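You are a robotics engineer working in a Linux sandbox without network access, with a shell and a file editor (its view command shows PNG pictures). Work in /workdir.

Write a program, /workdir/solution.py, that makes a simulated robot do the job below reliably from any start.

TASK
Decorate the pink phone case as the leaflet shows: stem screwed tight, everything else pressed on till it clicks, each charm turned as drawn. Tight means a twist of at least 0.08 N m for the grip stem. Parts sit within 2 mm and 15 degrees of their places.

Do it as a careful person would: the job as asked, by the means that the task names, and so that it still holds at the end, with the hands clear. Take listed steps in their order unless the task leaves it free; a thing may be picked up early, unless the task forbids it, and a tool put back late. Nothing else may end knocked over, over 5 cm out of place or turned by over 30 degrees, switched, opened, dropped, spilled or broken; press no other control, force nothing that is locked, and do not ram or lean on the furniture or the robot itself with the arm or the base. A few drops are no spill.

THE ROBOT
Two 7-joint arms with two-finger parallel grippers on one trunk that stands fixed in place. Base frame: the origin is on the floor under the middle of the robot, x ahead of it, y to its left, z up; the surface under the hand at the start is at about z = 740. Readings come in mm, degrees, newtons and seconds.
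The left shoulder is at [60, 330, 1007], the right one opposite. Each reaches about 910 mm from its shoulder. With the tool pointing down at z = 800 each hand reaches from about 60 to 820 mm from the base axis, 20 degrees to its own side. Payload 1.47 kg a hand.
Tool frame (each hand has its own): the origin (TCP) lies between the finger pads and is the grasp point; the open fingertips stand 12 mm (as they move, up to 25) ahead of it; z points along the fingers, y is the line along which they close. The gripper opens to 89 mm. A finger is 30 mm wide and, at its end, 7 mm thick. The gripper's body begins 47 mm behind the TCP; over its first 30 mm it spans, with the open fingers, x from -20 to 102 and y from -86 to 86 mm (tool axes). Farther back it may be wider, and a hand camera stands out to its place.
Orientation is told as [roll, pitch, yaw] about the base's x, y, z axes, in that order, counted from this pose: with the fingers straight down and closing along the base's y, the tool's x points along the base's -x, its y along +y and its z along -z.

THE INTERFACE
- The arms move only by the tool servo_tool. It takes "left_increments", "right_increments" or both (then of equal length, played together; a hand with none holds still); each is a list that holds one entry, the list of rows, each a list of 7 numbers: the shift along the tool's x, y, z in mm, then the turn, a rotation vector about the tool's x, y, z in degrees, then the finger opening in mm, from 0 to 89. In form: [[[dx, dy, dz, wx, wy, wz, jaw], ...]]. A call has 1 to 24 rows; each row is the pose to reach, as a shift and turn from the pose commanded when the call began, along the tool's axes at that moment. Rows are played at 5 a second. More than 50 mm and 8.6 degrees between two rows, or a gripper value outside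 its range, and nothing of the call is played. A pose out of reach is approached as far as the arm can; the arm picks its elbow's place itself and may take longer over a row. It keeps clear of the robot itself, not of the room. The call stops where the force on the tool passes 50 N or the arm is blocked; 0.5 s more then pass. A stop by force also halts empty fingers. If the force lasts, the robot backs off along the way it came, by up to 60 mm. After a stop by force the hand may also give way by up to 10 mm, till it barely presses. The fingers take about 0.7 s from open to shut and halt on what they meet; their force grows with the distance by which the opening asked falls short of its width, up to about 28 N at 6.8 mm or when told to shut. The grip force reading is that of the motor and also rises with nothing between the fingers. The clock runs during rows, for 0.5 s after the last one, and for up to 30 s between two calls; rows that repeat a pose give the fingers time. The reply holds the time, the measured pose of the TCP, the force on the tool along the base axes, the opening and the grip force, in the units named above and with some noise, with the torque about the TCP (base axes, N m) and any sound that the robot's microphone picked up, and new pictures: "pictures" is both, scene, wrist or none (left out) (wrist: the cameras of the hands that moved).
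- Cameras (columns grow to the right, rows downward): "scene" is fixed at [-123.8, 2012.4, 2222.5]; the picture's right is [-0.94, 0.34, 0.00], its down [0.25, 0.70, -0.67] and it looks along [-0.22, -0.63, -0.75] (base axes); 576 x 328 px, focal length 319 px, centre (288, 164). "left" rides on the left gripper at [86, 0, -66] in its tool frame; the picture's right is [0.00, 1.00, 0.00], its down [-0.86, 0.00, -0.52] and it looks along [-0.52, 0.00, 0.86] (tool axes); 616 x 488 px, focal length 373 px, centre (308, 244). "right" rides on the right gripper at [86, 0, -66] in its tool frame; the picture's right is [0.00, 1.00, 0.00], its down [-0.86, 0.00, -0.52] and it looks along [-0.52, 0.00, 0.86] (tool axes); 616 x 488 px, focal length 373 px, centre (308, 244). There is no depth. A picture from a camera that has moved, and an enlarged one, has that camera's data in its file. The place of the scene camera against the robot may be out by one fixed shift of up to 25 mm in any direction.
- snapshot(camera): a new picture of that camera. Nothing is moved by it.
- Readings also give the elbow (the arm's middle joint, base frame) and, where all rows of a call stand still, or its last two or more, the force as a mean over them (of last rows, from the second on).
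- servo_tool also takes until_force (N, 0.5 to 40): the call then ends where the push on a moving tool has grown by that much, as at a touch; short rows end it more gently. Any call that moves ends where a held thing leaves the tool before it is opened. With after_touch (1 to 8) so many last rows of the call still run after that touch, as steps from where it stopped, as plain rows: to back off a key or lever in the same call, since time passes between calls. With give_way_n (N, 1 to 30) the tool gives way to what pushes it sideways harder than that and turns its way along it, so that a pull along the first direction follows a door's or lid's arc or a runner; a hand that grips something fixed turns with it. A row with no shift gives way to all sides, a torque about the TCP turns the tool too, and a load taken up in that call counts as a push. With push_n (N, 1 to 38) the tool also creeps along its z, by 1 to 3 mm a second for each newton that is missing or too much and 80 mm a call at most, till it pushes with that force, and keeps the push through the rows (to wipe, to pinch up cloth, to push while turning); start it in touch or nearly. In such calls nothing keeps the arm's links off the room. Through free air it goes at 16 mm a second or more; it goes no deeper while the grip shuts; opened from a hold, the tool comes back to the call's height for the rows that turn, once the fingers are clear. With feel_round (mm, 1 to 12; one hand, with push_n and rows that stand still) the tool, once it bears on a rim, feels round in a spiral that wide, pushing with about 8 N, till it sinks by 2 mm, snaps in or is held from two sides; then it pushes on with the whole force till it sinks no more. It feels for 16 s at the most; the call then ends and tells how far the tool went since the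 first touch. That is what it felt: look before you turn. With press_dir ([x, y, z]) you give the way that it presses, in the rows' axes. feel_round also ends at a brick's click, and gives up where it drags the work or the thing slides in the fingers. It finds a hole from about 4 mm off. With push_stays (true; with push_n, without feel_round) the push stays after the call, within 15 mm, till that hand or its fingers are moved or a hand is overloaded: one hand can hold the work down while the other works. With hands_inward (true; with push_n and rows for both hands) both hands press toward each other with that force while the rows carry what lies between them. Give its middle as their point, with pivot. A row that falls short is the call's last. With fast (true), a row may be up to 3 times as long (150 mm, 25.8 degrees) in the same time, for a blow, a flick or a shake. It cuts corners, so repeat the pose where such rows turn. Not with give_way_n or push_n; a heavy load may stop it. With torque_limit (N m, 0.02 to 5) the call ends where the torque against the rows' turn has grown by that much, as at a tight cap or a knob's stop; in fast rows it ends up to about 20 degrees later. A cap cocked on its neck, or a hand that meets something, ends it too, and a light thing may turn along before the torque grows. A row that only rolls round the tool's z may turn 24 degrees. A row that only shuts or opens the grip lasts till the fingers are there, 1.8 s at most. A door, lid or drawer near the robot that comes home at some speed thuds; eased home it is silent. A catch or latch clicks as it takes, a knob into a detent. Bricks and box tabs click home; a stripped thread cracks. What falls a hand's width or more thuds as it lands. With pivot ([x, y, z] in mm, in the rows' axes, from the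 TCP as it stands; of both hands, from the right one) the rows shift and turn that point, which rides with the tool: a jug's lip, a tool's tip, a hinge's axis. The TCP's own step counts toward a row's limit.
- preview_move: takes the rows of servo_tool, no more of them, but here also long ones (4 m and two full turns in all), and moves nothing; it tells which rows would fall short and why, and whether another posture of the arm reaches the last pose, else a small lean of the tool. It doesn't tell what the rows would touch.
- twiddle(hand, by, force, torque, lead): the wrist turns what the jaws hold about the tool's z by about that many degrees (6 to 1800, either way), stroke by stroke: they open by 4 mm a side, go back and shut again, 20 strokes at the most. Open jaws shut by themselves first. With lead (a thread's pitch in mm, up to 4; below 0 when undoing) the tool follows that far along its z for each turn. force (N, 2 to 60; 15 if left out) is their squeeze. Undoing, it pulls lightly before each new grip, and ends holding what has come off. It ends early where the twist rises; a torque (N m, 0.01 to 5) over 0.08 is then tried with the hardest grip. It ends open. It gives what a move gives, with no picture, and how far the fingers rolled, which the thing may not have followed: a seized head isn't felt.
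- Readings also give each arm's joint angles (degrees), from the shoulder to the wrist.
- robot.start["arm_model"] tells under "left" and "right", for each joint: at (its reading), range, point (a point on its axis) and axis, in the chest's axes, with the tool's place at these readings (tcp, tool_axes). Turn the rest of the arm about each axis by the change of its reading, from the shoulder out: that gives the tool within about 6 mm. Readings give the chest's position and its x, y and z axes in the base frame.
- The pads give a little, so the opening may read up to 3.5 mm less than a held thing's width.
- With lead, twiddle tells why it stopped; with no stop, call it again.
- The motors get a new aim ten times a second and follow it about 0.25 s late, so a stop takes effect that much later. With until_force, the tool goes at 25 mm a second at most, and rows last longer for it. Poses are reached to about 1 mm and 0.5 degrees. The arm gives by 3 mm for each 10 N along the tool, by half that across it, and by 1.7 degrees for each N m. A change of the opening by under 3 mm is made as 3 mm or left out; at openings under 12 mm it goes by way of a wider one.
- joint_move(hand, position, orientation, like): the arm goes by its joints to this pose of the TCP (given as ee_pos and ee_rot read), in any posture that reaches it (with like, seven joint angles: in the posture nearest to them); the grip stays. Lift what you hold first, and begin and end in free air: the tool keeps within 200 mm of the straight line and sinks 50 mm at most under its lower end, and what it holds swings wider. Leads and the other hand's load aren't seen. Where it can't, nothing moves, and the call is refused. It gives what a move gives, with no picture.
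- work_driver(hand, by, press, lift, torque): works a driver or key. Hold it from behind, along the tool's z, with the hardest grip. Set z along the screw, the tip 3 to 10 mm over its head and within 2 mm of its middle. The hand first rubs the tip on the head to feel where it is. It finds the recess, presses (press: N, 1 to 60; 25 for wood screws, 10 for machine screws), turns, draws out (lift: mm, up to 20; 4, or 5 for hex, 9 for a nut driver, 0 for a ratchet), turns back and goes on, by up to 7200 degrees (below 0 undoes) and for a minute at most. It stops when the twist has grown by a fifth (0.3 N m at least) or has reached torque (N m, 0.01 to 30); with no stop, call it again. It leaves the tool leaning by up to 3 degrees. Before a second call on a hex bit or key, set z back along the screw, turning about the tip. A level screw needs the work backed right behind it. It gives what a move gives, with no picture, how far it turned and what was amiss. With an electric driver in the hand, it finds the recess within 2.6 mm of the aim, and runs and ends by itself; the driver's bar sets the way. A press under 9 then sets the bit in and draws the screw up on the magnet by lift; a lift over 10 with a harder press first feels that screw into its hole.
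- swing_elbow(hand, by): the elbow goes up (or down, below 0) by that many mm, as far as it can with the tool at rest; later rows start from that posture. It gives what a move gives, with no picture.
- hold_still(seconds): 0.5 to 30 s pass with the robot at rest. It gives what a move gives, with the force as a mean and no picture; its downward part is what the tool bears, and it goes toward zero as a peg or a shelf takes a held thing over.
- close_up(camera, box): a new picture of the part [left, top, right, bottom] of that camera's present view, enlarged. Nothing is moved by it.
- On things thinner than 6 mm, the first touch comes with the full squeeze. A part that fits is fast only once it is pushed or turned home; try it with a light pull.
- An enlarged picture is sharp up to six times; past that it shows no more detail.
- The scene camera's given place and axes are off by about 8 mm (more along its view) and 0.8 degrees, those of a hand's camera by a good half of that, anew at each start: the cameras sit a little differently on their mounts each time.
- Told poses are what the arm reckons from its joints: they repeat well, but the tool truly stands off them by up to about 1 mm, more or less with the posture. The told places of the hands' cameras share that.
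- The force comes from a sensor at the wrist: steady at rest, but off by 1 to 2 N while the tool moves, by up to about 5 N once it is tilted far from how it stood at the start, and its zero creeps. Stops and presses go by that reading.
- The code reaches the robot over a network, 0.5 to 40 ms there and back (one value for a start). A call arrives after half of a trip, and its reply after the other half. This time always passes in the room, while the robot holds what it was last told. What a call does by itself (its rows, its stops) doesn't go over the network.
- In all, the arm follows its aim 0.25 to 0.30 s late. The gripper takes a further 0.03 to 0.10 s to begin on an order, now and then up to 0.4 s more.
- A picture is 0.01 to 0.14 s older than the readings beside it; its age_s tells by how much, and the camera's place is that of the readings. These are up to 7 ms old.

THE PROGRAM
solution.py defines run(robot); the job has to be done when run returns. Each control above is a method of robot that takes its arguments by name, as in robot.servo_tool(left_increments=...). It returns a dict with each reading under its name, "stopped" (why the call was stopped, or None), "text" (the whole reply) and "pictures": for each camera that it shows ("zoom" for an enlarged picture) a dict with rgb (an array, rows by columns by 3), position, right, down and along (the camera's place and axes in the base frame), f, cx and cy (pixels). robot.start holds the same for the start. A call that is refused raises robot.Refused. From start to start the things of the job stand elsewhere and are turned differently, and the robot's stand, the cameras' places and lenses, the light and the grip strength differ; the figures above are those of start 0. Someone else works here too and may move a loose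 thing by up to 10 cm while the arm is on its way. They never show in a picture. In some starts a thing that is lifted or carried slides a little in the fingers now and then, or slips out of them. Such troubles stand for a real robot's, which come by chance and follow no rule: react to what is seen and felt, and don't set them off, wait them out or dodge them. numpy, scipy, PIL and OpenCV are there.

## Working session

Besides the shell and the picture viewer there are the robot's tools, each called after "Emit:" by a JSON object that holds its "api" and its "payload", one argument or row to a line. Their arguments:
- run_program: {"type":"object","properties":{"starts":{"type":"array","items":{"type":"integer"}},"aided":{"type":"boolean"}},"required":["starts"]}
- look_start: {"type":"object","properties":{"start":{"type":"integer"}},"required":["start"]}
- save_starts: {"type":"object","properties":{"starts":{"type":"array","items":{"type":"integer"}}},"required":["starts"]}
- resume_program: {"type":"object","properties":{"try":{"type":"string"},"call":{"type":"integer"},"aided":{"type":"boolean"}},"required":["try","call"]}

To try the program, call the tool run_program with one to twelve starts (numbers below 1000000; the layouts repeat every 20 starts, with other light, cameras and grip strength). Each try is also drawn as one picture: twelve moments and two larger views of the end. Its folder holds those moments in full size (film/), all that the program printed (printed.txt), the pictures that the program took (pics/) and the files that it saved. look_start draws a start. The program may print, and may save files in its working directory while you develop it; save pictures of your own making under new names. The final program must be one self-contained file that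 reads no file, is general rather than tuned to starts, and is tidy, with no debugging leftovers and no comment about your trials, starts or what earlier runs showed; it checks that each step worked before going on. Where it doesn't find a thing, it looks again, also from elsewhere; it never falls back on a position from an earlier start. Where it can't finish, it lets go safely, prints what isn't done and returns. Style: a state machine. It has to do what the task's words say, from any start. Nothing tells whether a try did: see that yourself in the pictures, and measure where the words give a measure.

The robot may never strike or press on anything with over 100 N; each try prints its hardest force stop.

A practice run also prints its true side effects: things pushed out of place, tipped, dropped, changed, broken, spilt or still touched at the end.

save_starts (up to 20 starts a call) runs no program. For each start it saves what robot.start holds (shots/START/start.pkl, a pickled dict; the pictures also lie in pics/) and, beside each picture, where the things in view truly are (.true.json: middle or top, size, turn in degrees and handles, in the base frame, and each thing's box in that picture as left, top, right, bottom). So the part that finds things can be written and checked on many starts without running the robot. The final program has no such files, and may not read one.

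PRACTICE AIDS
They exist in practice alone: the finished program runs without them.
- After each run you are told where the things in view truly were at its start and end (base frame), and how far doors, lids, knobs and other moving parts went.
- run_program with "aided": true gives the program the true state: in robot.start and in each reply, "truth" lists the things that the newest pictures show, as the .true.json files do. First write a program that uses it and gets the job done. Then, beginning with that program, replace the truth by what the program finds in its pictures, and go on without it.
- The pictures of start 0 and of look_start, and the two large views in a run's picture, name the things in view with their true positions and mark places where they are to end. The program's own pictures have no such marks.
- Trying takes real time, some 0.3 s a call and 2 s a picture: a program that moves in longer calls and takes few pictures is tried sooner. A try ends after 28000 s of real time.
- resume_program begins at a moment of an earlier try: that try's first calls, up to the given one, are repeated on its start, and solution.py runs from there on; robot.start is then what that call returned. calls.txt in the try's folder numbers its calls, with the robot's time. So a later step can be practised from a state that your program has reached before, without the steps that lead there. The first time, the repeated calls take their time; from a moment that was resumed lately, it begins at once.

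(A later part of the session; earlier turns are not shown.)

```bash
cd /workdir; cat src/00_head.py src/10_geom.py src/20_arm.py
```

```text
import functools
import math
import re

import cv2
import numpy as np
from scipy.optimize import least_squares
from scipy.spatial.transform import Rotation


# ---------------------------------------------------------------- geometry

UP = np.array([0.0, 0.0, 1.0])
TOOL_DOWN = np.diag([-1.0, 1.0, -1.0])


def unit(v):
    v = np.asarray(v, float)
    return v / np.maximum(np.linalg.norm(v, axis=-1, keepdims=True), 1e-9)


def turn(vector):
    """The rotation by a rotation vector in degrees."""
    return cv2.Rodrigues(np.radians(np.asarray(vector, float)))[0]


def turn_of(R):
    return Rotation.from_matrix(R).as_rotvec(degrees=True)


def spin(angle):
    c, s = math.cos(math.radians(angle)), math.sin(math.radians(angle))
    return np.array([[c, -s, 0.0], [s, c, 0.0], [0.0, 0.0, 1.0]])


def angle_between(a, b):
    return math.degrees(math.acos(min(1.0, max(-1.0, float(unit(a) @ unit(b))))))


def swing(a, b):
    """The shortest rotation that takes direction a to direction b."""
    axis = np.cross(a, b)
    if np.linalg.norm(axis) < 1e-7:
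        axis = np.cross(a, [1.0, 0.0, 0.0] if abs(unit(a)[0]) < 0.9 else [0.0, 1.0, 0.0])
    return turn(unit(axis) * angle_between(a, b))


def heading(v):
    return math.degrees(math.atan2(v[1], v[0]))


def wrap(angle, period=360.0):
    return (angle + period / 2) % period - period / 2


def tool_axes(yaw, lean=0.0, roll=0.0):
    """Fingers down, turned by yaw; a positive lean raises the camera's side, and a roll one of the fingers."""
    return spin(yaw) @ TOOL_DOWN @ turn([roll, lean, 0])


class Pose:
    """A rigid frame: axes R and origin p."""

    def __init__(self, R, p):
        self.R, self.p = np.array(R, float), np.array(p, float)

    def __matmul__(self, other):
        return Pose(self.R @ other.R, self.R @ other.p + self.p)

    def __call__(self, points):
        return np.asarray(points, float) @ self.R.T + self.p

    @property
    def inverse(self):
        return Pose(self.R.T, -self.R.T @ self.p)

    @property
    def tilt(self):
        return angle_between(self.R[:, 2], UP)

    def shifted(self, shift):
        return Pose(self.R, self.p + shift)

    def raised(self, height):
        return Pose(self.R, self.p + height * UP)
# ---------------------------------------------------------------- hands and cameras

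CAMERA_MOUNT = Pose(np.array([[0, 1, 0], [-0.85622, 0, -0.51661], [-0.51661, 0, 0.85622]]).T, [86.4, 0, -66.1])
WIDE_OPEN = 89.0
UPPER_ARM, FOREARM, WRIST_OFFSET, WRIST = 297.0, 351.0, 76.0, 246.8
FOREARM_CRANK = math.radians(12.8)
ARM_LENGTH = 647.0


def fingertip(gap):
    """How far the fingertips stand ahead of the TCP at this opening."""
    return float(np.interp(gap, [0, 12, 20, 30, 40, 60, 89], [24.2, 25.1, 25.2, 24.7, 23.9, 21.0, 12.2]))


class Trouble(Exception):
    """A step did not work out; the state machine decides what comes next."""


class View:
    """A picture with the pose of the tool that carried its camera."""

    def __init__(self, picture, tool, mount, gains=(1.0, 1.0, 1.0)):
        self.rgb = np.ascontiguousarray(picture["rgb"])
        self.gains = np.array(gains, np.float32)
        self.f = float(picture["f"])
        self.centre = np.array([picture["cx"] - 0.5, picture["cy"] - 0.5])
        self.size = np.array(self.rgb.shape[1::-1])
        self.tool = tool
        self.camera = tool @ mount
        self.blind = np.zeros(self.rgb.shape[:2], bool)

    def project(self, points, camera=None):
        camera = camera or self.camera
        local = (np.asarray(points, float) - camera.p) @ camera.R
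        return self.centre + self.f * local[..., :2] / np.maximum(local[..., 2:], 1.0)

    def rays(self, pixels):
        flat = (np.asarray(pixels, float) - self.centre) / self.f
        return np.concatenate([flat, np.ones(flat.shape[:-1] + (1,))], -1) @ self.camera.R.T

    def on_level(self, pixels, z):
        rays = self.rays(pixels)
        return self.camera.p + rays * (z - self.camera.p[2]) / np.minimum(rays[..., 2:], -0.02)

    def scale(self, point):
        """Pixels per mm at this point."""
        return self.f / max((np.asarray(point) - self.camera.p) @ self.camera.R[:, 2], 1.0)

    def shows(self, pixels, margin=0):
        return np.all((pixels >= margin) & (pixels <= self.size - 1 - margin), axis=-1)

    def colours(self, blur):
        """The picture, white-balanced and smoothed, from 0 to about 1."""
        return cv2.GaussianBlur(self.rgb * self.gains / 255, (0, 0), blur)

    def sample(self, image, points):
        """The image's values at a grid of points in the room."""
        pixels = self.project(points).astype(np.float32)
        return cv2.remap(image, pixels[..., 0], pixels[..., 1], cv2.INTER_LINEAR, borderMode=cv2.BORDER_REPLICATE)


class Hand:
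    """One arm with its gripper and camera."""

    def __init__(self, robot, side, latest, sounds):
        self.robot, self.side, self.latest, self.sounds = robot, side, latest, sounds
        self.sign = 1 if side == "left" else -1
        self.shoulder = np.array(robot.start["chest position"]) + robot.start["arm_model"][side]["point"][0]
        self.lens = robot.start["pictures"][side]
        self.mount, self.gains, self.case = CAMERA_MOUNT, np.ones(3), None
        self.jaw, self.command, self.weight = WIDE_OPEN, self.pose, 1
        self.held, self.parked = None, False

    def read(self, name):
        return self.latest[f"{self.side}_{name}"]

    def note(self, reply):
        self.latest.update({"stopped": None, **reply})
        self.sounds.update(re.findall(r"\w+", " ".join(re.findall(r"heard:(.*)", reply["text"]))))
        return reply

    @property
    def pose(self):
        R = Rotation.from_euler("xyz", self.read("ee_rot"), degrees=True).as_matrix()
        return Pose(R @ TOOL_DOWN, self.read("ee_pos"))

    @property
    def force(self):
        return np.array(self.read("contact_force"))

    @property
    def gap(self):
        return float(self.read("finger_gap"))

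    @property
    def holding(self):
        return self.held is not None and self.gap > 2.5

    def posture(self, pose):
        """With the elbow up: the distance from shoulder to wrist, how far the last joint is wound (0 to 360),
        and the sine of the wrist's bend."""
        along = pose.R[:, 2]
        forearm = arm = pose.p - WRIST * along - self.shoulder
        ahead = arm - (arm @ along) * along
        for _ in range(2):
            span = arm - math.copysign(WRIST_OFFSET, forearm @ ahead) * unit(forearm - (forearm @ along) * along)
            length = math.sqrt(span @ span)
            droop = FOREARM_CRANK + math.acos(min(1.0, (length ** 2 + FOREARM ** 2 - UPPER_ARM ** 2) / (2 * length * FOREARM)))
            forearm = math.cos(droop) * span / length + math.sin(droop) * unit(span * span[2] - length ** 2 * UP)
        x, y, _ = forearm @ pose.R
        return length, heading([-x, -y]) % 360, math.copysign(math.hypot(x, y), forearm @ ahead)

    def winding(self, pose):
        return self.posture(pose)[1]

    def reaches(self, pose):
        length, winding, bend = self.posture(pose)
        return 200 < length < ARM_LENGTH - 5 and 22 < winding < 338 and bend > 0.2

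    def within_reach(self, pose):
        """The pose, drawn toward the shoulder if it would stretch the arm."""
        for _ in range(3):
            excess = self.posture(pose)[0] - ARM_LENGTH + 3
            if excess < 0.2:
                break
            pose = pose.shifted(excess * unit((self.shoulder - pose([0, 0, -WRIST])) * [1, 1, 0]))
        return pose

    def play(self, rows, **options):
        """Plays rows of (shift, turn, opening) and returns the reply."""
        rows = [[float(x) for x in (*shift, *vector, jaw)] for shift, vector, jaw in rows]
        return self.note(self.robot.servo_tool(**{f"{self.side}_increments": [rows]}, pictures="none", **options))

    def track(self, afresh=False):
        """Draws the estimate of the commanded pose toward the reading, which scatters round it."""
        miss = self.pose.p - self.command.p
        self.weight = 1 if afresh or np.linalg.norm(miss) > 2.5 else min(self.weight + 1, 4)
        self.command = Pose(turn(turn_of(self.pose.R @ self.command.R.T) / self.weight) @ self.command.R,
                            self.command.p + miss / self.weight)

    def path(self, start, goal, step):
        """Poses from start to goal that turn the way round that the last joint allows."""
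        leans, yaws = [], []
        for pose in (start, goal):
            lean = swing(-UP, pose.R[:, 2])
            about = heading(pose.p - self.shoulder) + self.winding(pose)
            leans.append(turn_of(lean))
            yaws.append(about + wrap(heading(-(lean.T @ pose.R)[:, 0]) - about))
        angle = math.hypot(yaws[1] - yaws[0], np.linalg.norm(leans[1] - leans[0]))
        count = max(1, math.ceil(np.linalg.norm(goal.p - start.p) / step), math.ceil(angle / 7.5))
        poses = [Pose(turn(leans[0] + s * (leans[1] - leans[0])) @ tool_axes(yaws[0] + s * (yaws[1] - yaws[0])),
                      start.p + s * (goal.p - start.p)) for s in np.arange(1, count + 1) / count]
        return [self.within_reach(pose) for pose in poses]

    def follow(self, poses, **options):
        """Goes through the poses. Returns why it was stopped, or None."""
        for first in range(0, len(poses), 23):
            leg, back = poses[first:first + 23], self.command.inverse
            rows = [(back(pose.p), turn_of(back.R @ pose.R), self.jaw) for pose in leg]
            reply = self.play(rows + rows[-1:], **options)
            stopped = reply["stopped"] or ("out of reach" in reply["text"] and "the arm fell short")
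            if stopped and "row's line" in stopped:
                way = unit(leg[-1].p - self.command.p)
                self.command = Pose(self.command.R, self.command.p + way * (way @ (self.pose.p - self.command.p)))
            else:
                self.command = leg[-1]
                if stopped or np.linalg.norm(self.force) < 4:
                    self.track(afresh=bool(stopped))
            if stopped:
                return stopped
        return None

    def move(self, goal, step=40.0, **options):
        return self.follow(self.path(self.command, goal, step), **options)

    def settle(self, goal, within=0.55):
        """Takes out what is left of the way to the goal."""
        for _ in range(3):
            if np.linalg.norm(self.pose.p - goal.p) < within or self.move(goal):
                break

    def joint_move(self, pose, like):
        orientation = Rotation.from_matrix(pose.R @ TOOL_DOWN).as_euler("xyz", degrees=True)
        self.note(self.robot.joint_move(hand=self.side, position=pose.p.tolist(), orientation=orientation.tolist(), like=like))
        self.track(afresh=True)

    def relax(self):
        """Makes the tool's present pose the commanded one, which ends any push. Bends back an overstretched elbow."""
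        like = list(self.read("joint angles"))
        like[3] = 55 if like[3] < 20 else like[3]
        self.joint_move(self.pose, like)

    def straighten(self, pose):
        """Goes to a pose high in free air, with the elbow straight up."""
        bearing, winding = heading(pose.p - self.shoulder), self.winding(pose)
        self.joint_move(pose, [-self.sign * bearing, -15, 0, 120, 0, 75, self.sign * (winding - 180)])

    def touch(self, goal):
        """Goes slowly to the goal. Tells whether it met something on the way."""
        return "row's line" in (self.move(goal, 1.2, until_force=3) or "")

    def press(self, force):
        """Presses straight down; the aim leans toward the shoulder, as the arm gives outward under load."""
        way = 0.5 * unit((self.shoulder - self.pose.p) * [1, 1, 0]) - UP
        if not self.move(self.command.shifted(min(force + 3, 30) * way), 1.47, until_force=force):
            self.relax()

    def push(self, force, turns=(0,) * 4, **options):
        """Keeps up a downward push while the tool turns by these angles about its z."""
        down = self.command.R.T @ -UP
        self.play([((0, 0, 0), (0, 0, angle), self.jaw) for angle in turns], push_n=force, press_dir=down.tolist(), **options)
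        self.relax()

    def raise_elbow(self):
        """Keeps the elbow from swinging out into the room."""
        sideways = unit(np.cross(UP, self.pose([0, 0, -WRIST]) - self.shoulder))
        if abs(sideways @ (self.read("elbow") - self.shoulder)) > 65:
            self.note(self.robot.swing_elbow(hand=self.side, by=200))
            self.track()

    def set_jaw(self, jaw):
        self.jaw = jaw
        return self.play([((0, 0, 0), (0, 0, 0), jaw)] * 3)

    def let_go(self, margin):
        self.held = None
        self.set_jaw(min(self.gap + 2 * margin, WIDE_OPEN))

    def withdraw(self, distance=12.0, height=28.0):
        """Backs off along the fingers, then rises. Returns why it was stopped, or None."""
        return (self.move(self.command.shifted(-distance * self.command.R[:, 2]), distance / 4, until_force=5)
                or self.move(self.command.raised(height), 10, until_force=8))

    def look(self):
        picture = self.note(self.robot.snapshot(camera=self.side))["pictures"][self.side]
        return View(picture, self.pose, self.mount, self.gains)

    def look_at(self, point, radius):
        """An enlarged picture of what lies within the radius of the point."""
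        whole = View(self.lens, self.pose, self.mount)
        half = np.minimum(max(radius * whole.scale(point), 41) * whole.size / whole.size[1], whole.size / 2)
        centre = np.clip(whole.project(point), half, whole.size - half)
        box = [int(round(x)) for x in (*(centre - half), *(centre + half))]
        picture = self.note(self.robot.close_up(camera=self.side, box=box))["pictures"]["zoom"]
        return View(picture, self.pose, self.mount, self.gains)

    def viewpoint(self, point, R, distance, below=-6.0, right=0.0):
        """The tool pose with axes R whose camera sees the point so many degrees below and right of its axis."""
        ray = self.mount.R @ unit([math.tan(math.radians(right)), math.tan(math.radians(below)), 1])
        return Pose(R, point - R @ (self.mount.p + distance * ray))
```

```bash
cd /workdir; cat src/30_case.py src/40_parts.py
```

```text
# ---------------------------------------------------------------- the case

TABLE_HEIGHT = 740.0
CASE_ABOVE_TABLE = 29.0
CASE_SIZE = np.array([81.0, 169.0])
CASE_PINK = np.array([200.0, 124.0, 148.0])
WINDOW = np.array([-19.4, 46.4, 0.0])
HOLES = {"star": (21, 65), "round": (21, 33), "stem": (0, -5), "triangle": (-25, -34),
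         "square": (25, -34), "heart": (0, -52), "diamond": (-25, -70), "hexagon": (25, -70)}


def pink_pixels(view):
    red, green, blue = np.moveaxis(cv2.GaussianBlur(view.rgb, (0, 0), 0.8) + 1.0, -1, 0)
    return (red > 1.22 * green) & (red < 2.0 * green) & (blue > 0.93 * green) & (red > 1.08 * blue) & (red > 45)


def outlines(mask):
    contours = cv2.findContours(mask.astype(np.uint8), cv2.RETR_EXTERNAL, cv2.CHAIN_APPROX_NONE)[0]
    return sorted((contour[:, 0] for contour in contours), key=cv2.contourArea, reverse=True)


def spot_case(view):
    """The rough pose of the case's face, if the whole of it is in view."""
    level = TABLE_HEIGHT + CASE_ABOVE_TABLE
    pink = pink_pixels(view)
    for outline in outlines(pink)[:4]:
        box = cv2.boxPoints(cv2.minAreaRect(view.on_level(outline, level)[:, :2].astype(np.float32)))
        short, long = sorted((box[1] - box[0], box[2] - box[1]), key=np.linalg.norm)
        if np.abs([np.linalg.norm(short), np.linalg.norm(long)] - CASE_SIZE - 4).max() > 14:
            continue
        for yaw in (heading(long) - 90, heading(long) + 90):
            case = Pose(spin(yaw), [*box.mean(0), level])
            probes = view.project(case([WINDOW, -WINDOW * [1, 0.4, 1]])).round().astype(int)
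            if view.shows(probes).all() and list(pink[probes[:, 1], probes[:, 0]]) == [False, True]:
                return case
    return None


def spot_hole(view, point, slack, diameter=6.0):
    """The pixel at the middle of the dark hole near this point of the case, or None."""
    scale = view.scale(point)
    reach = int((slack + diameter) * scale)
    corner = np.maximum(view.project(point).round().astype(int) - reach, 0)
    patch = view.rgb[corner[1]:corner[1] + 2 * reach, corner[0]:corner[0] + 2 * reach, 0].astype(np.float32)
    if min(patch.shape) < 8 or not view.shows(view.project(point)):
        return None
    width = int(1.6 * diameter * scale) | 1
    face = cv2.morphologyEx(cv2.GaussianBlur(patch, (0, 0), 0.3 * scale), cv2.MORPH_CLOSE, np.ones((width, width)))
    shade = patch / (face + 1)
    best = None
    for outline in outlines(cv2.GaussianBlur(shade, (0, 0), 0.15 * scale) < 0.66):
        if len(outline) < 10 or outline.min() == 0 or (outline.max(0) >= np.array(patch.shape[::-1]) - 1).any():
            continue
        inside = cv2.fillConvexPoly(np.zeros(patch.shape, np.uint8), cv2.convexHull(outline), 1)
        rim = view.on_level(outline + corner, point[2])[:, :2]
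        radii = np.linalg.norm(rim - rim.mean(0), axis=1) + 0.5 / scale
        if abs(2 * radii.mean() / diameter - 1) > 0.22 or radii.std() > 0.12 * radii.mean():
            continue
        dark = np.percentile(shade[inside > 0], 75)
        weight = np.clip((0.92 - shade) / max(0.92 - dark, 0.2), 0, 1) * cv2.dilate(inside, np.ones((5, 5)))
        rows, columns = np.indices(patch.shape)
        pixel = corner + np.array([(columns * weight).sum(), (rows * weight).sum()]) / weight.sum()
        miss = np.linalg.norm(view.on_level(pixel, point[2]) - point)
        if miss < slack and (best is None or miss < best[0]):
            best = miss, pixel


def spot_holes(view, case, slack, names=HOLES):
    """Pairs of a hole's place on the case and its pixel."""
    found = [(np.array([*HOLES[name], 0.0]), 8.6 if name == "stem" else 6.0) for name in names]
    found = [(place, spot_hole(view, case(place), slack, diameter)) for place, diameter in found]
    return [(place, pixel) for place, pixel in found if pixel is not None]


def calibrate(sightings, case):
    """Fits the camera's mount and the case's pose to (view, holes) pairs; also gives the error in pixels."""
    def unpack(x):
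        return CAMERA_MOUNT @ Pose(turn(x[:3]), x[3:6]), Pose(spin(x[6]) @ case.R, case.p + x[7:10])

    def errors(x):
        mount, fitted = unpack(x)
        rows = []
        for (view, holes), shift in zip(sightings, x[10:].reshape(-1, 3)):
            places, pixels = map(np.array, zip(*holes))
            rows.append(view.project(fitted(places) + shift, view.tool @ mount) - pixels)
        return np.concatenate(rows).ravel()

    def residuals(x):
        priors = [x[:3] / 0.7, x[3:6] / 6.0, [(case.p[2] + x[9] - TABLE_HEIGHT - CASE_ABOVE_TABLE) / 1.0], x[10:] / 0.2]
        return np.concatenate([errors(x) / 0.25, *priors])

    x = least_squares(residuals, np.zeros(10 + 3 * len(sightings)), loss="soft_l1", f_scale=2.0).x
    return *unpack(x), float(np.median(np.abs(errors(x))))


def white_balance(view, case):
    """The gains that bring the case's face to its nominal colour."""
    grid = np.mgrid[-30:31:4, -70:71:4, 0:1].reshape(3, -1).T
    pixels = view.project(case(grid)).round().astype(int)
    columns, rows = pixels[view.shows(pixels)].T
    return CASE_PINK / np.median(view.rgb[rows, columns][pink_pixels(view)[rows, columns]], axis=0)


# ---------------------------------------------------------------- the parts

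SOCKET_DEPTH = 4.5


def arc(radius, start, end, corners, centre=(0.0, 0.0)):
    angles = np.radians(np.linspace(start, end, corners))
    return centre + np.reshape(radius, (-1, 1)) * np.c_[np.cos(angles), np.sin(angles)]


def polygon(radius, corners=36, start=90.0, centre=(0.0, 0.0)):
    return arc(radius, start, start + 360 - 360 / corners, corners, centre)


def rounded_box(width, length, radius):
    centres = np.array([(1, 1), (-1, 1), (-1, -1), (1, -1)]) * [width / 2 - radius, length / 2 - radius]
    return np.vstack([arc(radius, 90 * k, 90 * k + 90, 6, centre) for k, centre in enumerate(centres)])


def heart_outline():
    lobe = arc(4.7, -39, 150, 12, (4.3, 3.3))
    return np.vstack([[(0, -8.8)], lobe, [(0, 5.2)], lobe[::-1] * [-1, 1]])


class Shape:
    """A body of upright prisms (outline, bottom, top), less its hollows."""

    CELL = 0.25

    def __init__(self, prisms, hollows=()):
        self.pieces = [np.array([(*point, z) for point in outline for z in levels]) for outline, *levels in prisms]
        self.corners = np.vstack(self.pieces)
        self.low, high = self.corners.min(0) - 1, self.corners.max(0) + 1
        self.middle, self.radius = (self.low + high) / 2, np.linalg.norm(high - self.low - 2) / 2
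        self.cells = np.zeros(np.ceil((high - self.low) / self.CELL).astype(int), bool)
        edges = []
        for solid, bodies in ((True, prisms), (False, hollows)):
            for outline, bottom, top in bodies:
                corners = np.round(((outline - self.low[:2]) / self.CELL - 0.5) * 16).astype(np.int32)
                section = cv2.fillPoly(np.zeros(self.cells.shape[:2], np.uint8), [corners[:, ::-1].copy()], 1, shift=4)
                first, last = (round((z - self.low[2]) / self.CELL) for z in (bottom, top))
                self.cells[section > 0, first:last] = solid
                edges += self.trace(outline if solid else outline[::-1], bottom, top)
        self.points, self.tangents, self.first, self.second, self.lengths = map(np.array, zip(*edges))
        self.sharp = (self.first * self.second).sum(1) < 0.85
        self.bulk = self.low + (np.argwhere(self.cells[1::3, 1::3, 1::3]) * 3 + 1.5) * self.CELL

    @staticmethod
    def trace(outline, bottom, top):
        """Points along a prism's edges, each with its direction, its two faces' normals and its length."""
        def dots(a, b):
            count = max(1, round(np.linalg.norm(b - a) / 1.2))
            return [(a + (k + 0.5) / count * (b - a), unit(b - a), np.linalg.norm(b - a) / count) for k in range(count)]

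        ring = np.c_[outline, np.zeros(len(outline))]
        normals = unit(np.cross(np.roll(ring, -1, 0) - ring, UP))
        edges = []
        for a, b, normal, before in zip(ring, np.roll(ring, -1, 0), normals, np.roll(normals, 1, 0)):
            for start, end, other in ((a + top * UP, b + top * UP, UP), (a + bottom * UP, b + bottom * UP, -UP),
                                      (a + bottom * UP, a + top * UP, before)):
                edges += [(point, tangent, normal, other, length) for point, tangent, length in dots(start, end)]
        return edges

    def contains(self, points):
        index = np.clip(((points - self.low) / self.CELL).astype(int), 0, np.array(self.cells.shape) - 1)
        return self.cells[index[..., 0], index[..., 1], index[..., 2]]

    def visible(self, eye):
        """The edge points seen from the eye: places, directions across them, lengths, and which are outer edges."""
        rays = unit(eye - self.points)
        first, second = (self.first * rays).sum(1) > 0, (self.second * rays).sum(1) > 0
        keep = np.flatnonzero((first != second) | (first & self.sharp))
        rays, rim, bulge = rays[keep], (first != second)[keep], unit(self.first + self.second)[keep]
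        across = unit(np.cross(self.tangents[keep], rays))
        across *= np.where((across * bulge).sum(1, keepdims=True) < 0, -1, 1)
        start = self.points[keep] + 0.45 * np.where(rim[:, None], across, bulge)
        march = rays[:, None] * np.arange(0, 22, 0.8)[:, None]
        seen = ~self.contains(start[:, None] + march).any(1)
        outer = rim & ~self.contains(start[:, None] - march).any(1)
        return self.points[keep][seen], across[seen], self.lengths[keep][seen], outer[seen]


class Part:
    """A thing to fit. Its origin is under the middle of its head; y points to the top of the leaflet's drawing."""

    def __init__(self, name, shape, seat, symmetry, grips, stub, colour):
        self.name, self.shape, self.symmetry, self.grips, self.stub, self.colour = name, shape, symmetry, grips, stub, colour
        self.seat = np.array(seat, float)
        self.reach = -shape.corners[:, 2].min() or SOCKET_DEPTH
        self.height = shape.corners[:, 2].max()
        self.waist = shape.pieces[0][:, 2].mean()
        self.span = np.linalg.norm(shape.corners[:, :2], axis=1).max()
        self.footprint = shape.cells.any(2).sum() * shape.CELL ** 2

    def twins(self, pose, step=10):
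        """The poses in which the part looks the same as in this one."""
        return [Pose(pose.R @ spin(angle), pose.p) for angle in np.arange(0, 360, 360 / self.symmetry if self.symmetry else step)]


def charm(name, outline, symmetry, grips, colour):
    shape = Shape([(outline, 0.1, 7.9), (polygon(2.5, 16), -2.8, 0.1), (polygon(1.8, 12), -4, -2.8)])
    return Part(name, shape, (*HOLES[name], 0), symmetry, grips, (5.0, 0), colour)


def leaflet_parts():
    """The parts in the leaflet's order. Symmetry 0 is round; a grip is a heading along which the fingers may
    close on the head, and how far off their middle it may lie; a stub is what they can take from below: its width, and
    the level up to which they come; a colour is its hue, how far that may stray, and its least saturation."""
    stem = Shape([(polygon(12.75), 0, 8), (polygon(7.0, 28), 8, 17), (polygon(6.0, 28), 17, 18),
                  (polygon(4.0, 16), -3, 0), (polygon(3.2, 16), -4, -3)])
    rails = [(rounded_box(2.6, 52, 0.5) + (x, 0), -4, 0) for x in (-11.5, 11.5)]
    guard = Shape([(rounded_box(31, 61, 6), 0, 5), *rails], [(polygon(7.6, 28, centre=(0, y)), 0, 5) for y in (-17.9, 0, 17.9)])
    disc = Shape([(polygon(17.0, 48), 0, 8), (polygon(15.5, 48), 8, 9.5)], [(polygon(7.25, 28), 0, SOCKET_DEPTH)])
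    return [Part("stem", stem, (*HOLES["stem"], 0), 0, [(0, 10)], (8.0, 0), None),
            Part("guard", guard, WINDOW, 2, [(0, 10)], (61.0, 4.5), (43, 19, 0.45)),
            charm("round", polygon(8.45), 0, [(0, 10)], (21, 11, 0.68)),
            charm("star", polygon(np.tile([10.4, 5.2], 5), 10), 5, [(90, 4)], (45, 11, 0.72)),
            charm("heart", heart_outline(), 1, [(90, 7), (0, 10)], (0, 12, 0.54)),
            charm("square", polygon(10.5, 4, 45), 4, [(0, 10)], (128, 35, 0.22)),
            charm("triangle", polygon(10.9, 3), 3, [(90, 10)], (272, 24, 0.42)),
            charm("hexagon", polygon(9.2, 6, 0), 6, [(90, 10)], (185, 22, 0.32)),
            charm("diamond", polygon([10.5, 7.5, 10.5, 7.5], 4), 2, [(35.5, 10), (-35.5, 10)], (224, 17, 0.45)),
            Part("disc", disc, (*HOLES["stem"], 13.5), 0, [(0, 10)], (34.0, 5), (268, 26, 0.24))]
```

```bash
cd /workdir; cat src/50_fit.py src/60_bench.py
```

```text
# ---------------------------------------------------------------- finding a part's pose in pictures

def ramp(x, width):
    return np.clip(x / width, -1, 1)


def evidence(part, colours):
    """For each pixel: 1 where it has the part's colour, 0.5 if washed out by glare, 0 in doubt, -1 where it has not."""
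    hue, saturation, value = np.moveaxis(cv2.cvtColor(colours + 0.008, cv2.COLOR_RGB2HSV), -1, 0)
    if part.colour is None:
        pale = ramp(0.24 - saturation, 0.05)
        bright = max(np.percentile(np.where(pale > 0, value, 0), 99), 0.4)
        return np.minimum(pale, ramp(value / bright - 0.4, 0.08)).astype(np.float32)
    middle, spread, least = part.colour
    stray = np.abs(wrap(hue - middle))
    golden = (hue - 27) / 10 + (saturation - 0.43) / 0.2
    rich = ramp(saturation - least, 0.05)
    if part.name == "guard":
        rich = np.minimum(rich, ramp(golden - 1.1, 0.3))
    wood = (np.abs(hue - 25) < 11) & (saturation > 0.3) & (golden < 0.9)
    pink = (np.abs(hue - 340) < 10) & (np.abs(saturation - 0.39) < 0.11)
    grey = (saturation < 0.16) & (value < 0.55)
    foreign = (stray > spread + (50 if middle > 100 else 12)) & ((saturation > 0.25) | (value < 0.55))
    doubt = ~(wood | pink | grey | foreign)
    washed = doubt & (stray < 0.7 * spread) & (saturation > 0.55 * least)
    return np.maximum(np.minimum(ramp(spread - stray, 3.0), rich), doubt + 0.5 * washed - 1.0).astype(np.float32)


class Sight:
    """A view, prepared for one part that is expected near a point."""

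    def __init__(self, view, part, near):
        self.view, self.scale = view, view.scale(near)
        self.step = max(0.1, 0.8 / self.scale)
        self.colours = view.colours(max(0.7, 0.1 * self.scale))
        self.grain = np.median(np.linalg.norm(np.diff(self.colours[::4], axis=1), axis=2)) * 2 * self.step * self.scale
        self.evidence = evidence(part, view.colours(max(0.7, 0.16 * self.scale)))
        self.evidence[view.blind] = -0.4
        radius = part.shape.radius * self.scale
        self.blobs = [self.pick_blob(self.evidence > least, view.project(near), radius) for least in (0.7, 0.2, -0.3)]
        self.blob = self.blobs[0] if len(self.blobs[0]) > 60 * self.scale ** 2 else self.blobs[1]
        slope = np.hypot(*(np.linalg.norm(cv2.Sobel(self.colours, -1, *way), axis=2) for way in ((1, 0), (0, 1))))
        self.lines = self.contrast(slope * self.step * self.scale / 4, self.colours) > 1.6

    def contrast(self, change, colours):
        """A change of colour over two steps, as a multiple of what shading and grain would give."""
        return change / np.hypot(0.02 * np.linalg.norm(colours, axis=2), 2.2 * self.grain + 0.002)

    def pick_blob(self, mask, expected, radius):
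        """The pixels of the patch in the mask that is largest and nearest."""
        mask = cv2.morphologyEx(mask.astype(np.uint8), cv2.MORPH_OPEN, np.ones((int(0.35 * self.scale) * 2 + 1,) * 2))
        joined = cv2.morphologyEx(mask, cv2.MORPH_CLOSE, np.ones((int(0.6 * self.scale) * 2 + 1,) * 2))
        count, labels, stats, centres = cv2.connectedComponentsWithStats(joined)
        if count < 2:
            return np.zeros((0, 2), int)
        worth = np.sqrt(stats[1:, cv2.CC_STAT_AREA]) / (1 + (np.linalg.norm(centres[1:] - expected, axis=1) / radius) ** 2)
        return np.argwhere((labels == 1 + worth.argmax()) & (mask > 0))[:, ::-1]

    def tangent_planes(self, blob):
        """Outward normals of planes through the camera that touch the blob."""
        ways = polygon(1.0, 20)
        hull = cv2.convexHull(blob.astype(np.int32))[:, 0]
        tips = hull[(hull @ ways.T).argmax(0)]
        normals = unit(np.cross(self.view.rays(tips + ways[:, ::-1] * [-1, 1]), self.view.rays(tips)))
        return normals[self.view.shows(tips, 3)]

    def match(self, shape, pose, reach):
        """For each visible edge point: its place, the way across, how far off the picture's edge is, and its weight."""
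        points, across, lengths, outer = shape.visible(pose.inverse(self.view.camera.p))
        points, across = pose(points), across @ pose.R.T
        keep = self.view.shows(self.view.project(points), 3)
        points, across, lengths, outer = points[keep], across[keep], lengths[keep], outer[keep]
        if not keep.any():
            return points, across, lengths, lengths, lengths, outer
        step = self.step
        offsets = step * np.arange(-int(reach / step) - 4, int(reach / step) + 5)
        grid = points[:, None] + offsets[:, None] * across[:, None]
        along = 0.25 * unit(np.cross(across, points - self.view.camera.p))[:, None]
        colours = (self.view.sample(self.colours, grid + along) + self.view.sample(self.colours, grid - along)) / 2
        belief = self.view.sample(self.evidence, grid)
        change = np.linalg.norm(colours[:, 4:-2] - colours[:, 2:-4], axis=2)
        before, peak, after = change[:, :-2], change[:, 1:-1], change[:, 2:]
        contrast = self.contrast(peak, colours[:, 4:-4])
        support = contrast ** 2 / (contrast ** 2 + 1) * ((peak >= before) & (peak >= after))
        border = 0.5 + 0.25 * (belief[:, :-8] - belief[:, 8:])
        support *= np.where(outer[:, None], np.minimum(1, 0.1 + 1.2 * border), 0.75 + 0.25 * np.minimum(belief[:, :-8], belief[:, 8:]))
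        best = (support + 0.2 * np.tanh(contrast / 8) * (support > 0) - 0.25 * (offsets[4:-4] / reach) ** 2).argmax(1)
        before, peak, after, support = (a[np.arange(len(best)), best] for a in (before, peak, after, support))
        finer = np.clip(0.5 * (after - before) / np.maximum(2 * peak - before - after, 1e-6), -0.5, 0.5)
        return points, across, offsets[4:-4][best] + step * finer, support, lengths, outer

    def mismatch(self, shape, pose):
        """Areas in mm2: of the blob that the shape leaves out plus the background that it covers, and of the shape."""
        cell = 1.0 * self.scale
        size = (self.view.size / cell).astype(int)
        inside, blob = np.zeros((2, size[1], size[0]), bool)
        for image, pixels in ((inside, self.view.project(pose(shape.bulk))), (blob, self.blob)):
            columns, rows = ((pixels[self.view.shows(pixels)] + 0.5) * size / self.view.size).astype(int).T
            image[rows, columns] = True
        belief = cv2.resize(self.evidence, tuple(size), interpolation=cv2.INTER_AREA)
        return (blob & ~inside & (belief > 0.5)).sum() + (inside & (belief < -0.9)).sum() * 0.5, inside.sum()

    def unexplained(self, shape, pose):
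        """The area in mm2 of lines in the picture that lie on the shape, away from all its edges."""
        canvas = np.zeros(self.lines.shape, np.uint8)
        cv2.fillConvexPoly(canvas, cv2.convexHull(self.view.project(pose(shape.corners)).astype(np.int32)), 1)
        for pixel in self.view.project(pose(shape.visible(pose.inverse(self.view.camera.p))[0])).astype(int):
            cv2.circle(canvas, pixel.tolist(), int(1.1 * self.scale), 0, -1)
        return (self.lines & (canvas > 0) & (self.evidence > -0.3)).sum() / self.scale ** 2


class Fit:
    """A pose of a part, drawn onto the edges of the sights and scored.
    A prior is a pose, the axes in which it is held, and its spreads: three turns and three shifts."""

    def __init__(self, part, sights, pose, prior=None, reaches=(2.0, 1.5, 1.0, 0.7, 0.5, 0.4, 0.4)):
        self.pose, self.slack = pose, np.zeros((len(sights), 3))
        for reach in reaches:
            self.refine(part.shape, sights, reach, prior)
        self.score = found = length = wrong = area = 0.0
        for sight, slack in zip(sights, self.slack):
            _, _, offsets, support, lengths, outer = sight.match(part.shape, self.pose.shifted(slack), 0.4)
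            support = support / (1 + (offsets / 0.4) ** 4)
            amiss, covered = sight.mismatch(part.shape, self.pose.shifted(slack))
            self.score += lengths @ (support - 0.35) - 0.5 * amiss - 10 * slack @ slack
            self.score -= 2 * sight.unexplained(part.shape, self.pose.shifted(slack))
            found, length, wrong, area = found + lengths @ (support * outer), length + lengths @ outer, wrong + amiss, area + covered
        self.outline, self.amiss = found / max(length, 1), wrong / max(area, 1)
        self.good = self.outline > 0.62 and self.amiss < 0.2

    def refine(self, shape, sights, reach, prior):
        size = 6 + self.slack.size
        normal = np.diag([30.0] * 3 + [0.3] * 3 + [1 / 0.3 ** 2 if len(sights) > 1 else 1e6] * self.slack.size)
        right = -normal @ np.r_[np.zeros(6), self.slack.ravel()]
        for k, sight in enumerate(sights):
            points, across, offsets, support, lengths, outer = sight.match(shape, self.pose.shifted(self.slack[k]), reach)
            weights = support * lengths * np.where(outer, 1, 0.5) / (1 + (2 * offsets / reach) ** 2) / 0.3 ** 2
            rows = np.zeros((len(points), size))
            rows[:, :3], rows[:, 3:6], rows[:, 6 + 3 * k:9 + 3 * k] = np.cross(points - self.pose.p, across), across, across
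            normal += rows.T * weights @ rows
            right += rows.T @ (weights * offsets)
        if prior:
            expected, axes, spreads = prior
            for at, miss, spread in ((slice(0, 3), np.radians(turn_of(expected.R @ self.pose.R.T)), np.radians(spreads[:3])),
                                     (slice(3, 6), expected.p - self.pose.p, np.array(spreads[3:]))):
                stiffness = axes / spread ** 2 @ axes.T
                normal[at, at] += stiffness
                right[at] += stiffness @ miss
        step = np.linalg.solve(normal, right)
        self.pose = Pose(turn(np.degrees(step[:3])) @ self.pose.R, self.pose.p + step[3:6])
        self.slack += step[6:].reshape(-1, 3)


def postures(part, step):
    """Turns of a part that cover all the ways in which it can lie, and the tilt of each."""
    axes = [(tilt, swing(UP, spin(way) @ turn([tilt, 0, 0]) @ UP)) for tilt in (0, 12, 25, 40, 57, 74, 90, 107, 125, 143, 162, 180)
            for way in np.arange(0, 360, 360 / max(1, round(30 * math.sin(math.radians(tilt)))))]
    spins = np.array([spin(angle) for angle in np.arange(0, 360 / part.symmetry, step)] if part.symmetry else [np.eye(3)])
    return np.vstack([R @ spins for _, R in axes]), np.repeat([tilt for tilt, _ in axes], len(spins))


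def guesses(part, sights, blobs):
    """Poses whose hulls suit the blobs: the best few for each class of tilt."""
    planes = [sight.tangent_planes(blob) for sight, blob in zip(sights, blobs)]
    normals = np.vstack(planes)
    if min(map(len, planes)) < 8:
        return []
    levels = np.concatenate([plane @ sight.view.camera.p for plane, sight in zip(planes, sights)])
    turns, tilts = postures(part, 6)
    room = levels - np.array([(normal @ turns @ part.shape.corners.T).max(1) for normal in normals]).T
    weights = np.ones_like(room)
    for _ in range(3):
        normal = np.einsum("ak,ki,kj->aij", weights, normals, normals, optimize=True) + 1e-9 * np.eye(3)
        places = np.linalg.solve(normal, (weights * room @ normals)[..., None])[..., 0]
        misses = room - places @ normals.T
        weights = 1 / (1 + (misses / 0.7) ** 2)
    costs = np.log1p((misses / 0.7) ** 2).mean(1)
    poses = []
    for low, high in ((0, 0), (1, 60), (61, 110), (111, 179), (180, 180)):
        left = np.where((tilts >= low) & (tilts <= high), costs, np.inf)
        for _ in range(2):
            k = left.argmin()
            if left[k] < costs.min() + 0.45:
                poses.append(Pose(turns[k], places[k]))
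            left[np.einsum("aij,ij->a", turns, turns[k]) > 1 + 2 * math.cos(math.radians(28))] = np.inf
    return poses


def sweep(part, sights, middle):
    """Poses round this middle whose edges lie best on the pictures' lines, whatever the colours."""
    shifts = np.mgrid[-4.5:5:1.5, -4.5:5:1.5, -3:4:1.5].reshape(3, -1).T
    gaps = [cv2.distanceTransform((~sight.lines).astype(np.uint8), cv2.DIST_L2, 3) / sight.scale for sight in sights]
    rewards, rated = [np.exp(-(gap / 0.8) ** 2) - 0.5 for gap in gaps], []
    for R in postures(part, 12)[0]:
        pose, scores = Pose(R, middle - R @ part.shape.middle), 0
        for sight, reward in zip(sights, rewards):
            points, _, lengths, _ = part.shape.visible(pose.inverse(sight.view.camera.p))
            scores = scores + sight.view.sample(reward, pose(points) + shifts[:, None]) @ lengths
        rated.append((scores.max(), pose.shifted(shifts[scores.argmax()])))
    return [pose for _, pose in sorted(rated, key=lambda pair: -pair[0])[:60]]


def locate(part, sights):
    """The best fit of a part to two or more sights, or None."""
    sights = [sight for sight in sights if len(sight.blob) > 30 * sight.scale ** 2]
    if len(sights) < 2:
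        return None
    fits = []
    for blobs in zip(*(sight.blobs for sight in sights)):
        if min(map(len, blobs)) > 100:
            fits += [Fit(part, sights, pose) for pose in guesses(part, sights, blobs)]
    best = max(fits, key=lambda fit: fit.score, default=None)
    if best and not best.good and best.amiss < 0.45:
        fits += [Fit(part, sights, pose) for pose in sweep(part, sights, best.pose(part.shape.middle))]
    return max(fits, key=lambda fit: fit.score + 4 * (fit.pose.tilt < 45), default=None)


# ---------------------------------------------------------------- what stands on the table

JIG_SIZE, JIG_HEIGHT = np.array([120.0, 204.0]), 16.0
TRAY_SIZE, TRAY_HEIGHT = np.array([90.0, 140.0]), 12.0
LEAFLET_DEPTH, LEAFLET_HEIGHT, LEAFLET_EDGE_HEIGHT = 185.0, 265.0, 5.0


class Block:
    """A convex obstacle round some points: twelve walls, the first two along the axes given, and a top."""

    def __init__(self, points, axes=np.eye(3), slope=None):
        self.normals = np.vstack([np.c_[polygon(1.0, 12, heading(axes[:, 0])), np.zeros(12)], UP, UP if slope is None else slope])
        self.levels = (np.asarray(points) @ self.normals.T).max(0)

    @classmethod
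    def box(cls, pose, size):
        return cls(pose(np.array([(1, 1, 0), (-1, 1, 0), (-1, -1, 0), (1, -1, 0)]) * [*size, 0] / 2), pose.R)

    @classmethod
    def post(cls, top, radius):
        return cls(top + np.c_[polygon(radius, 12), np.zeros(12)])

    def distance(self, points):
        return (points @ self.normals.T - self.levels).max(-1)


def finger_free(view):
    """Where in a whole picture the wide-open fingers are sure not to be."""
    rows, columns = np.indices(view.rgb.shape[:2])
    return (rows < view.centre[1] + 0.13 * view.f) | (np.abs(columns - view.centre[0]) < 0.28 * view.f)


def paper_outlines(view, table):
    """The outlines of large white sheets."""
    _, saturation, value = np.moveaxis(cv2.cvtColor(view.colours(0.8), cv2.COLOR_RGB2HSV), -1, 0)
    white = ((saturation < 0.22) & (value > 0.45) & ~view.blind).astype(np.uint8)
    return [outline for outline in outlines(cv2.morphologyEx(white, cv2.MORPH_CLOSE, np.ones((5, 5))))[:6]
            if cv2.contourArea(view.on_level(cv2.convexHull(outline)[:, 0], table)[:, :2].astype(np.float32)) > 4000]


def leaflet_block(view, outline, table):
    """The leaning leaflet behind the straight foot of this outline, or None."""
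    points = view.on_level(outline[view.shows(outline, 3)], table + LEAFLET_EDGE_HEIGHT)
    points = points[np.linalg.norm(points - view.camera.p, axis=1) < 900]
    best = (0, None, None)
    for yaw in np.arange(-45, 45, 0.5):
        depths = points @ spin(yaw)[:, 0]
        if len(depths) > 40:
            foot = np.percentile(depths, 4)
            best = max(best, ((np.abs(depths - foot) < 2.5).sum(), yaw, foot), key=lambda line: line[0])
    count, yaw, foot = best
    if count < 40:
        return None
    axes = spin(yaw)
    span = (points @ axes)[np.abs(points @ axes[:, 0] - foot) < 4, 1]
    corners = [(foot - 6 + depth, side, table + height) for side in (span.min() - 5, span.max() + 5)
               for depth, height in ((0, 0), (LEAFLET_DEPTH, LEAFLET_HEIGHT), (LEAFLET_DEPTH + 30, 0))]
    return Block(corners @ axes.T, axes, axes @ unit([-LEAFLET_HEIGHT, 0, LEAFLET_DEPTH]))


def patches(view, part, table):
    """Patches of the part's colour that lie off the papers: (place, ray to it, area in mm2, mean evidence)."""
    belief = evidence(part, view.colours(0.7))
    mask = ((belief > 0.2) & ~view.blind).astype(np.uint8)
    for outline in paper_outlines(view, table):
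        cv2.fillConvexPoly(mask, cv2.convexHull(outline), 0)
    count, labels, stats, centres = cv2.connectedComponentsWithStats(cv2.morphologyEx(mask, cv2.MORPH_OPEN, np.ones((2, 2))))
    found = []
    for k in np.flatnonzero(stats[1:, cv2.CC_STAT_AREA] > 20) + 1:
        place = view.on_level(centres[k] - 0.5, table + 12)
        area = stats[k, cv2.CC_STAT_AREA] / view.scale(place) ** 2 / np.linalg.norm(view.rays(centres[k]))
        if np.linalg.norm(place - view.camera.p) < 750 and place[0] > 120:
            found.append((place, unit(place - view.camera.p), area, belief[labels == k].mean()))
    return found


class Bench:
    """What is known of the table: the case, the fixed obstacles, and where the parts are or may be."""

    def __init__(self, case, parts):
        self.case, self.parts = case, parts
        self.leaflets, self.trays, self.spares = [], [], []
        self.spots = {part: [] for part in parts}
        self.misses = {part: [] for part in parts}
        self.poses, self.seated = {}, []

    @property
    def table(self):
        return self.case.p[2] - CASE_ABOVE_TABLE

    def see_leaflets(self, views):
        blocks = [leaflet_block(view, outline, self.table) for view in views for outline in paper_outlines(view, self.table)]
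        self.leaflets = [block for block in blocks if block]

    def mask(self, view, near=None):
        """Marks the leaflets in a view, or just those near a point, so that their colours count for no part."""
        pixels = 4 * np.indices(view.size // 4).T + 1.5
        points = np.array([view.on_level(pixels, z) for z in np.arange(self.table + LEAFLET_EDGE_HEIGHT, view.camera.p[2], 40)])
        for leaflet in self.leaflets:
            if near is None or leaflet.distance(near) < 50:
                view.blind |= cv2.resize(leaflet.distance(points).min(0), view.size) < -2
        return view

    def see_trays(self, views):
        level = self.table + TRAY_HEIGHT
        grid = np.moveaxis(np.mgrid[150:950:2.0, -650:650:2.0, level:level + 1][..., 0], 0, -1)
        dark, seen = np.zeros((2, *grid.shape[:2]))
        for view in views:
            _, saturation, value = np.moveaxis(cv2.cvtColor(view.colours(0.8), cv2.COLOR_RGB2HSV), -1, 0)
            shown = view.shows(view.project(grid)) * view.sample(finger_free(view).astype(np.float32), grid)
            dark += shown * view.sample(((value < 0.5) & (saturation < 0.28)).astype(np.float32), grid)
            seen += shown
        self.trays = []
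        for outline in outlines(dark > 0.55 * seen + 0.01)[:12]:
            centre, size, yaw = cv2.minAreaRect(grid[outline[:, 1], outline[:, 0], :2].astype(np.float32))
            if np.abs(sorted(size) / TRAY_SIZE - 1).max() < 0.25:
                self.trays.append(Block.box(Pose(spin(yaw), [*centre, level]), size))

    def missed(self, part, spot):
        """How often a close look at this spot has not shown the part."""
        return sum(np.linalg.norm(spot - miss) < 20 for miss in self.misses[part])

    def likely_spots(self, views, part):
        """The places in these views where the part may lie, the likeliest first."""
        groups = []
        for view in views:
            for patch in patches(view, part, self.table):
                group = next((group for group in groups if np.linalg.norm(group[0][0] - patch[0]) < 16), None)
                if group is None:
                    groups.append([patch])
                else:
                    group.append(patch)
        rated = []
        for group in groups:
            places, rays, areas, beliefs = map(np.array, zip(*group))
            pulls = np.eye(3) - 0.97 * rays[:, None] * rays[..., None]
            place = np.linalg.solve(pulls.sum(0), np.einsum("aij,aj->i", pulls, places))
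            odd = np.abs(np.log(areas / (1.25 * part.footprint))).min()
            if odd < 1.3:
                doubt = odd + 0.4 * self.missed(part, place) + np.linalg.norm(place - self.case.p) / 600
                rated.append((doubt - beliefs.max() - 0.1 * min(len(group), 3), place))
        return [place for _, place in sorted(rated, key=lambda pair: pair[0])]

    def see_all(self, views):
        self.see_leaflets(views)
        self.see_trays(views)
        views = [self.mask(view) for view in views]
        self.spots = {part: self.likely_spots(views, part) for part in self.parts}
        white = self.spots[self.parts[0]]
        self.spares = [place for place in white[1:] if any(tray.distance(place - 30 * UP) < 8 for tray in self.trays)]

    def place(self, part, pose):
        """Takes down where a part lies. A leaflet's foot, which is known less well, cannot be in the same place."""
        self.poses[part], self.spots[part] = pose, [pose(part.shape.middle)]
        corners = pose(part.shape.corners)
        for leaflet in self.leaflets:
            overlap = leaflet.levels[6] - (corners @ leaflet.normals[6]).min()
            if leaflet.distance(corners).min() < 0 and overlap < 14:
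                leaflet.levels -= overlap * leaflet.normals @ leaflet.normals[6]

    def seat(self, part):
        return Pose(self.case.R, self.case(part.seat))

    def near_seat(self, part, pose, sideways, above):
        miss = pose.p - self.case(part.seat)
        return pose.tilt < 15 and math.hypot(*miss[:2]) < sideways and miss[2] < above

    def twist(self, part, pose):
        """By how many degrees the part is turned otherwise than drawn."""
        return abs(wrap(heading(pose.R[:, 0]) - heading(self.case.R[:, 0]), 360 / part.symmetry)) if part.symmetry else 0.0

    def at_rest(self, part, pose):
        """A pose as seen, made level if it nearly is, and laid on the table if it nearly touches."""
        for way in (UP, -UP):
            if angle_between(pose.R[:, 2], way) < 5:
                pose = Pose(swing(pose.R[:, 2], way) @ pose.R, pose.p)
        height = pose(part.shape.corners)[:, 2].min() - self.table
        return pose.raised(-height) if height < 3 else pose

    def free_spots(self, part):
        """Points on the table in front of the case with room for the part, the roomiest first."""
        blocks = self.blocks(without=part)[1:]
        spots = [self.case.p + (x, y, -CASE_ABOVE_TABLE) for x in (-150, -180) for y in range(-120, 121, 40)]
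        rated = [(min(45, *(block.distance(spot) for block in blocks)) - 0.03 * abs(spot[1]), spot) for spot in spots]
        return [spot for room, spot in sorted(rated, key=lambda pair: -pair[0]) if room > part.span + 8]

    def blocks(self, without=None):
        """All obstacles but one part."""
        blocks = [Block.box(Pose(np.eye(3), [0, 0, self.table]), (9000, 9000)), Block.box(self.case, CASE_SIZE),
                  Block.box(self.case.raised(JIG_HEIGHT - CASE_ABOVE_TABLE), JIG_SIZE), *self.trays, *self.leaflets]
        blocks += [Block.post(place + 9 * UP, 11) for place in self.spares]
        for part in self.parts:
            pose = self.seat(part) if part in self.seated else self.poses.get(part)
            if part is not without and pose:
                blocks += [Block(pose(corners), pose.R) for corners in part.shape.pieces]
            elif part is not without and self.spots[part]:
                blocks.append(Block.post(self.spots[part][0] + (part.height + 2) * UP, part.span + 1))
        return blocks
```

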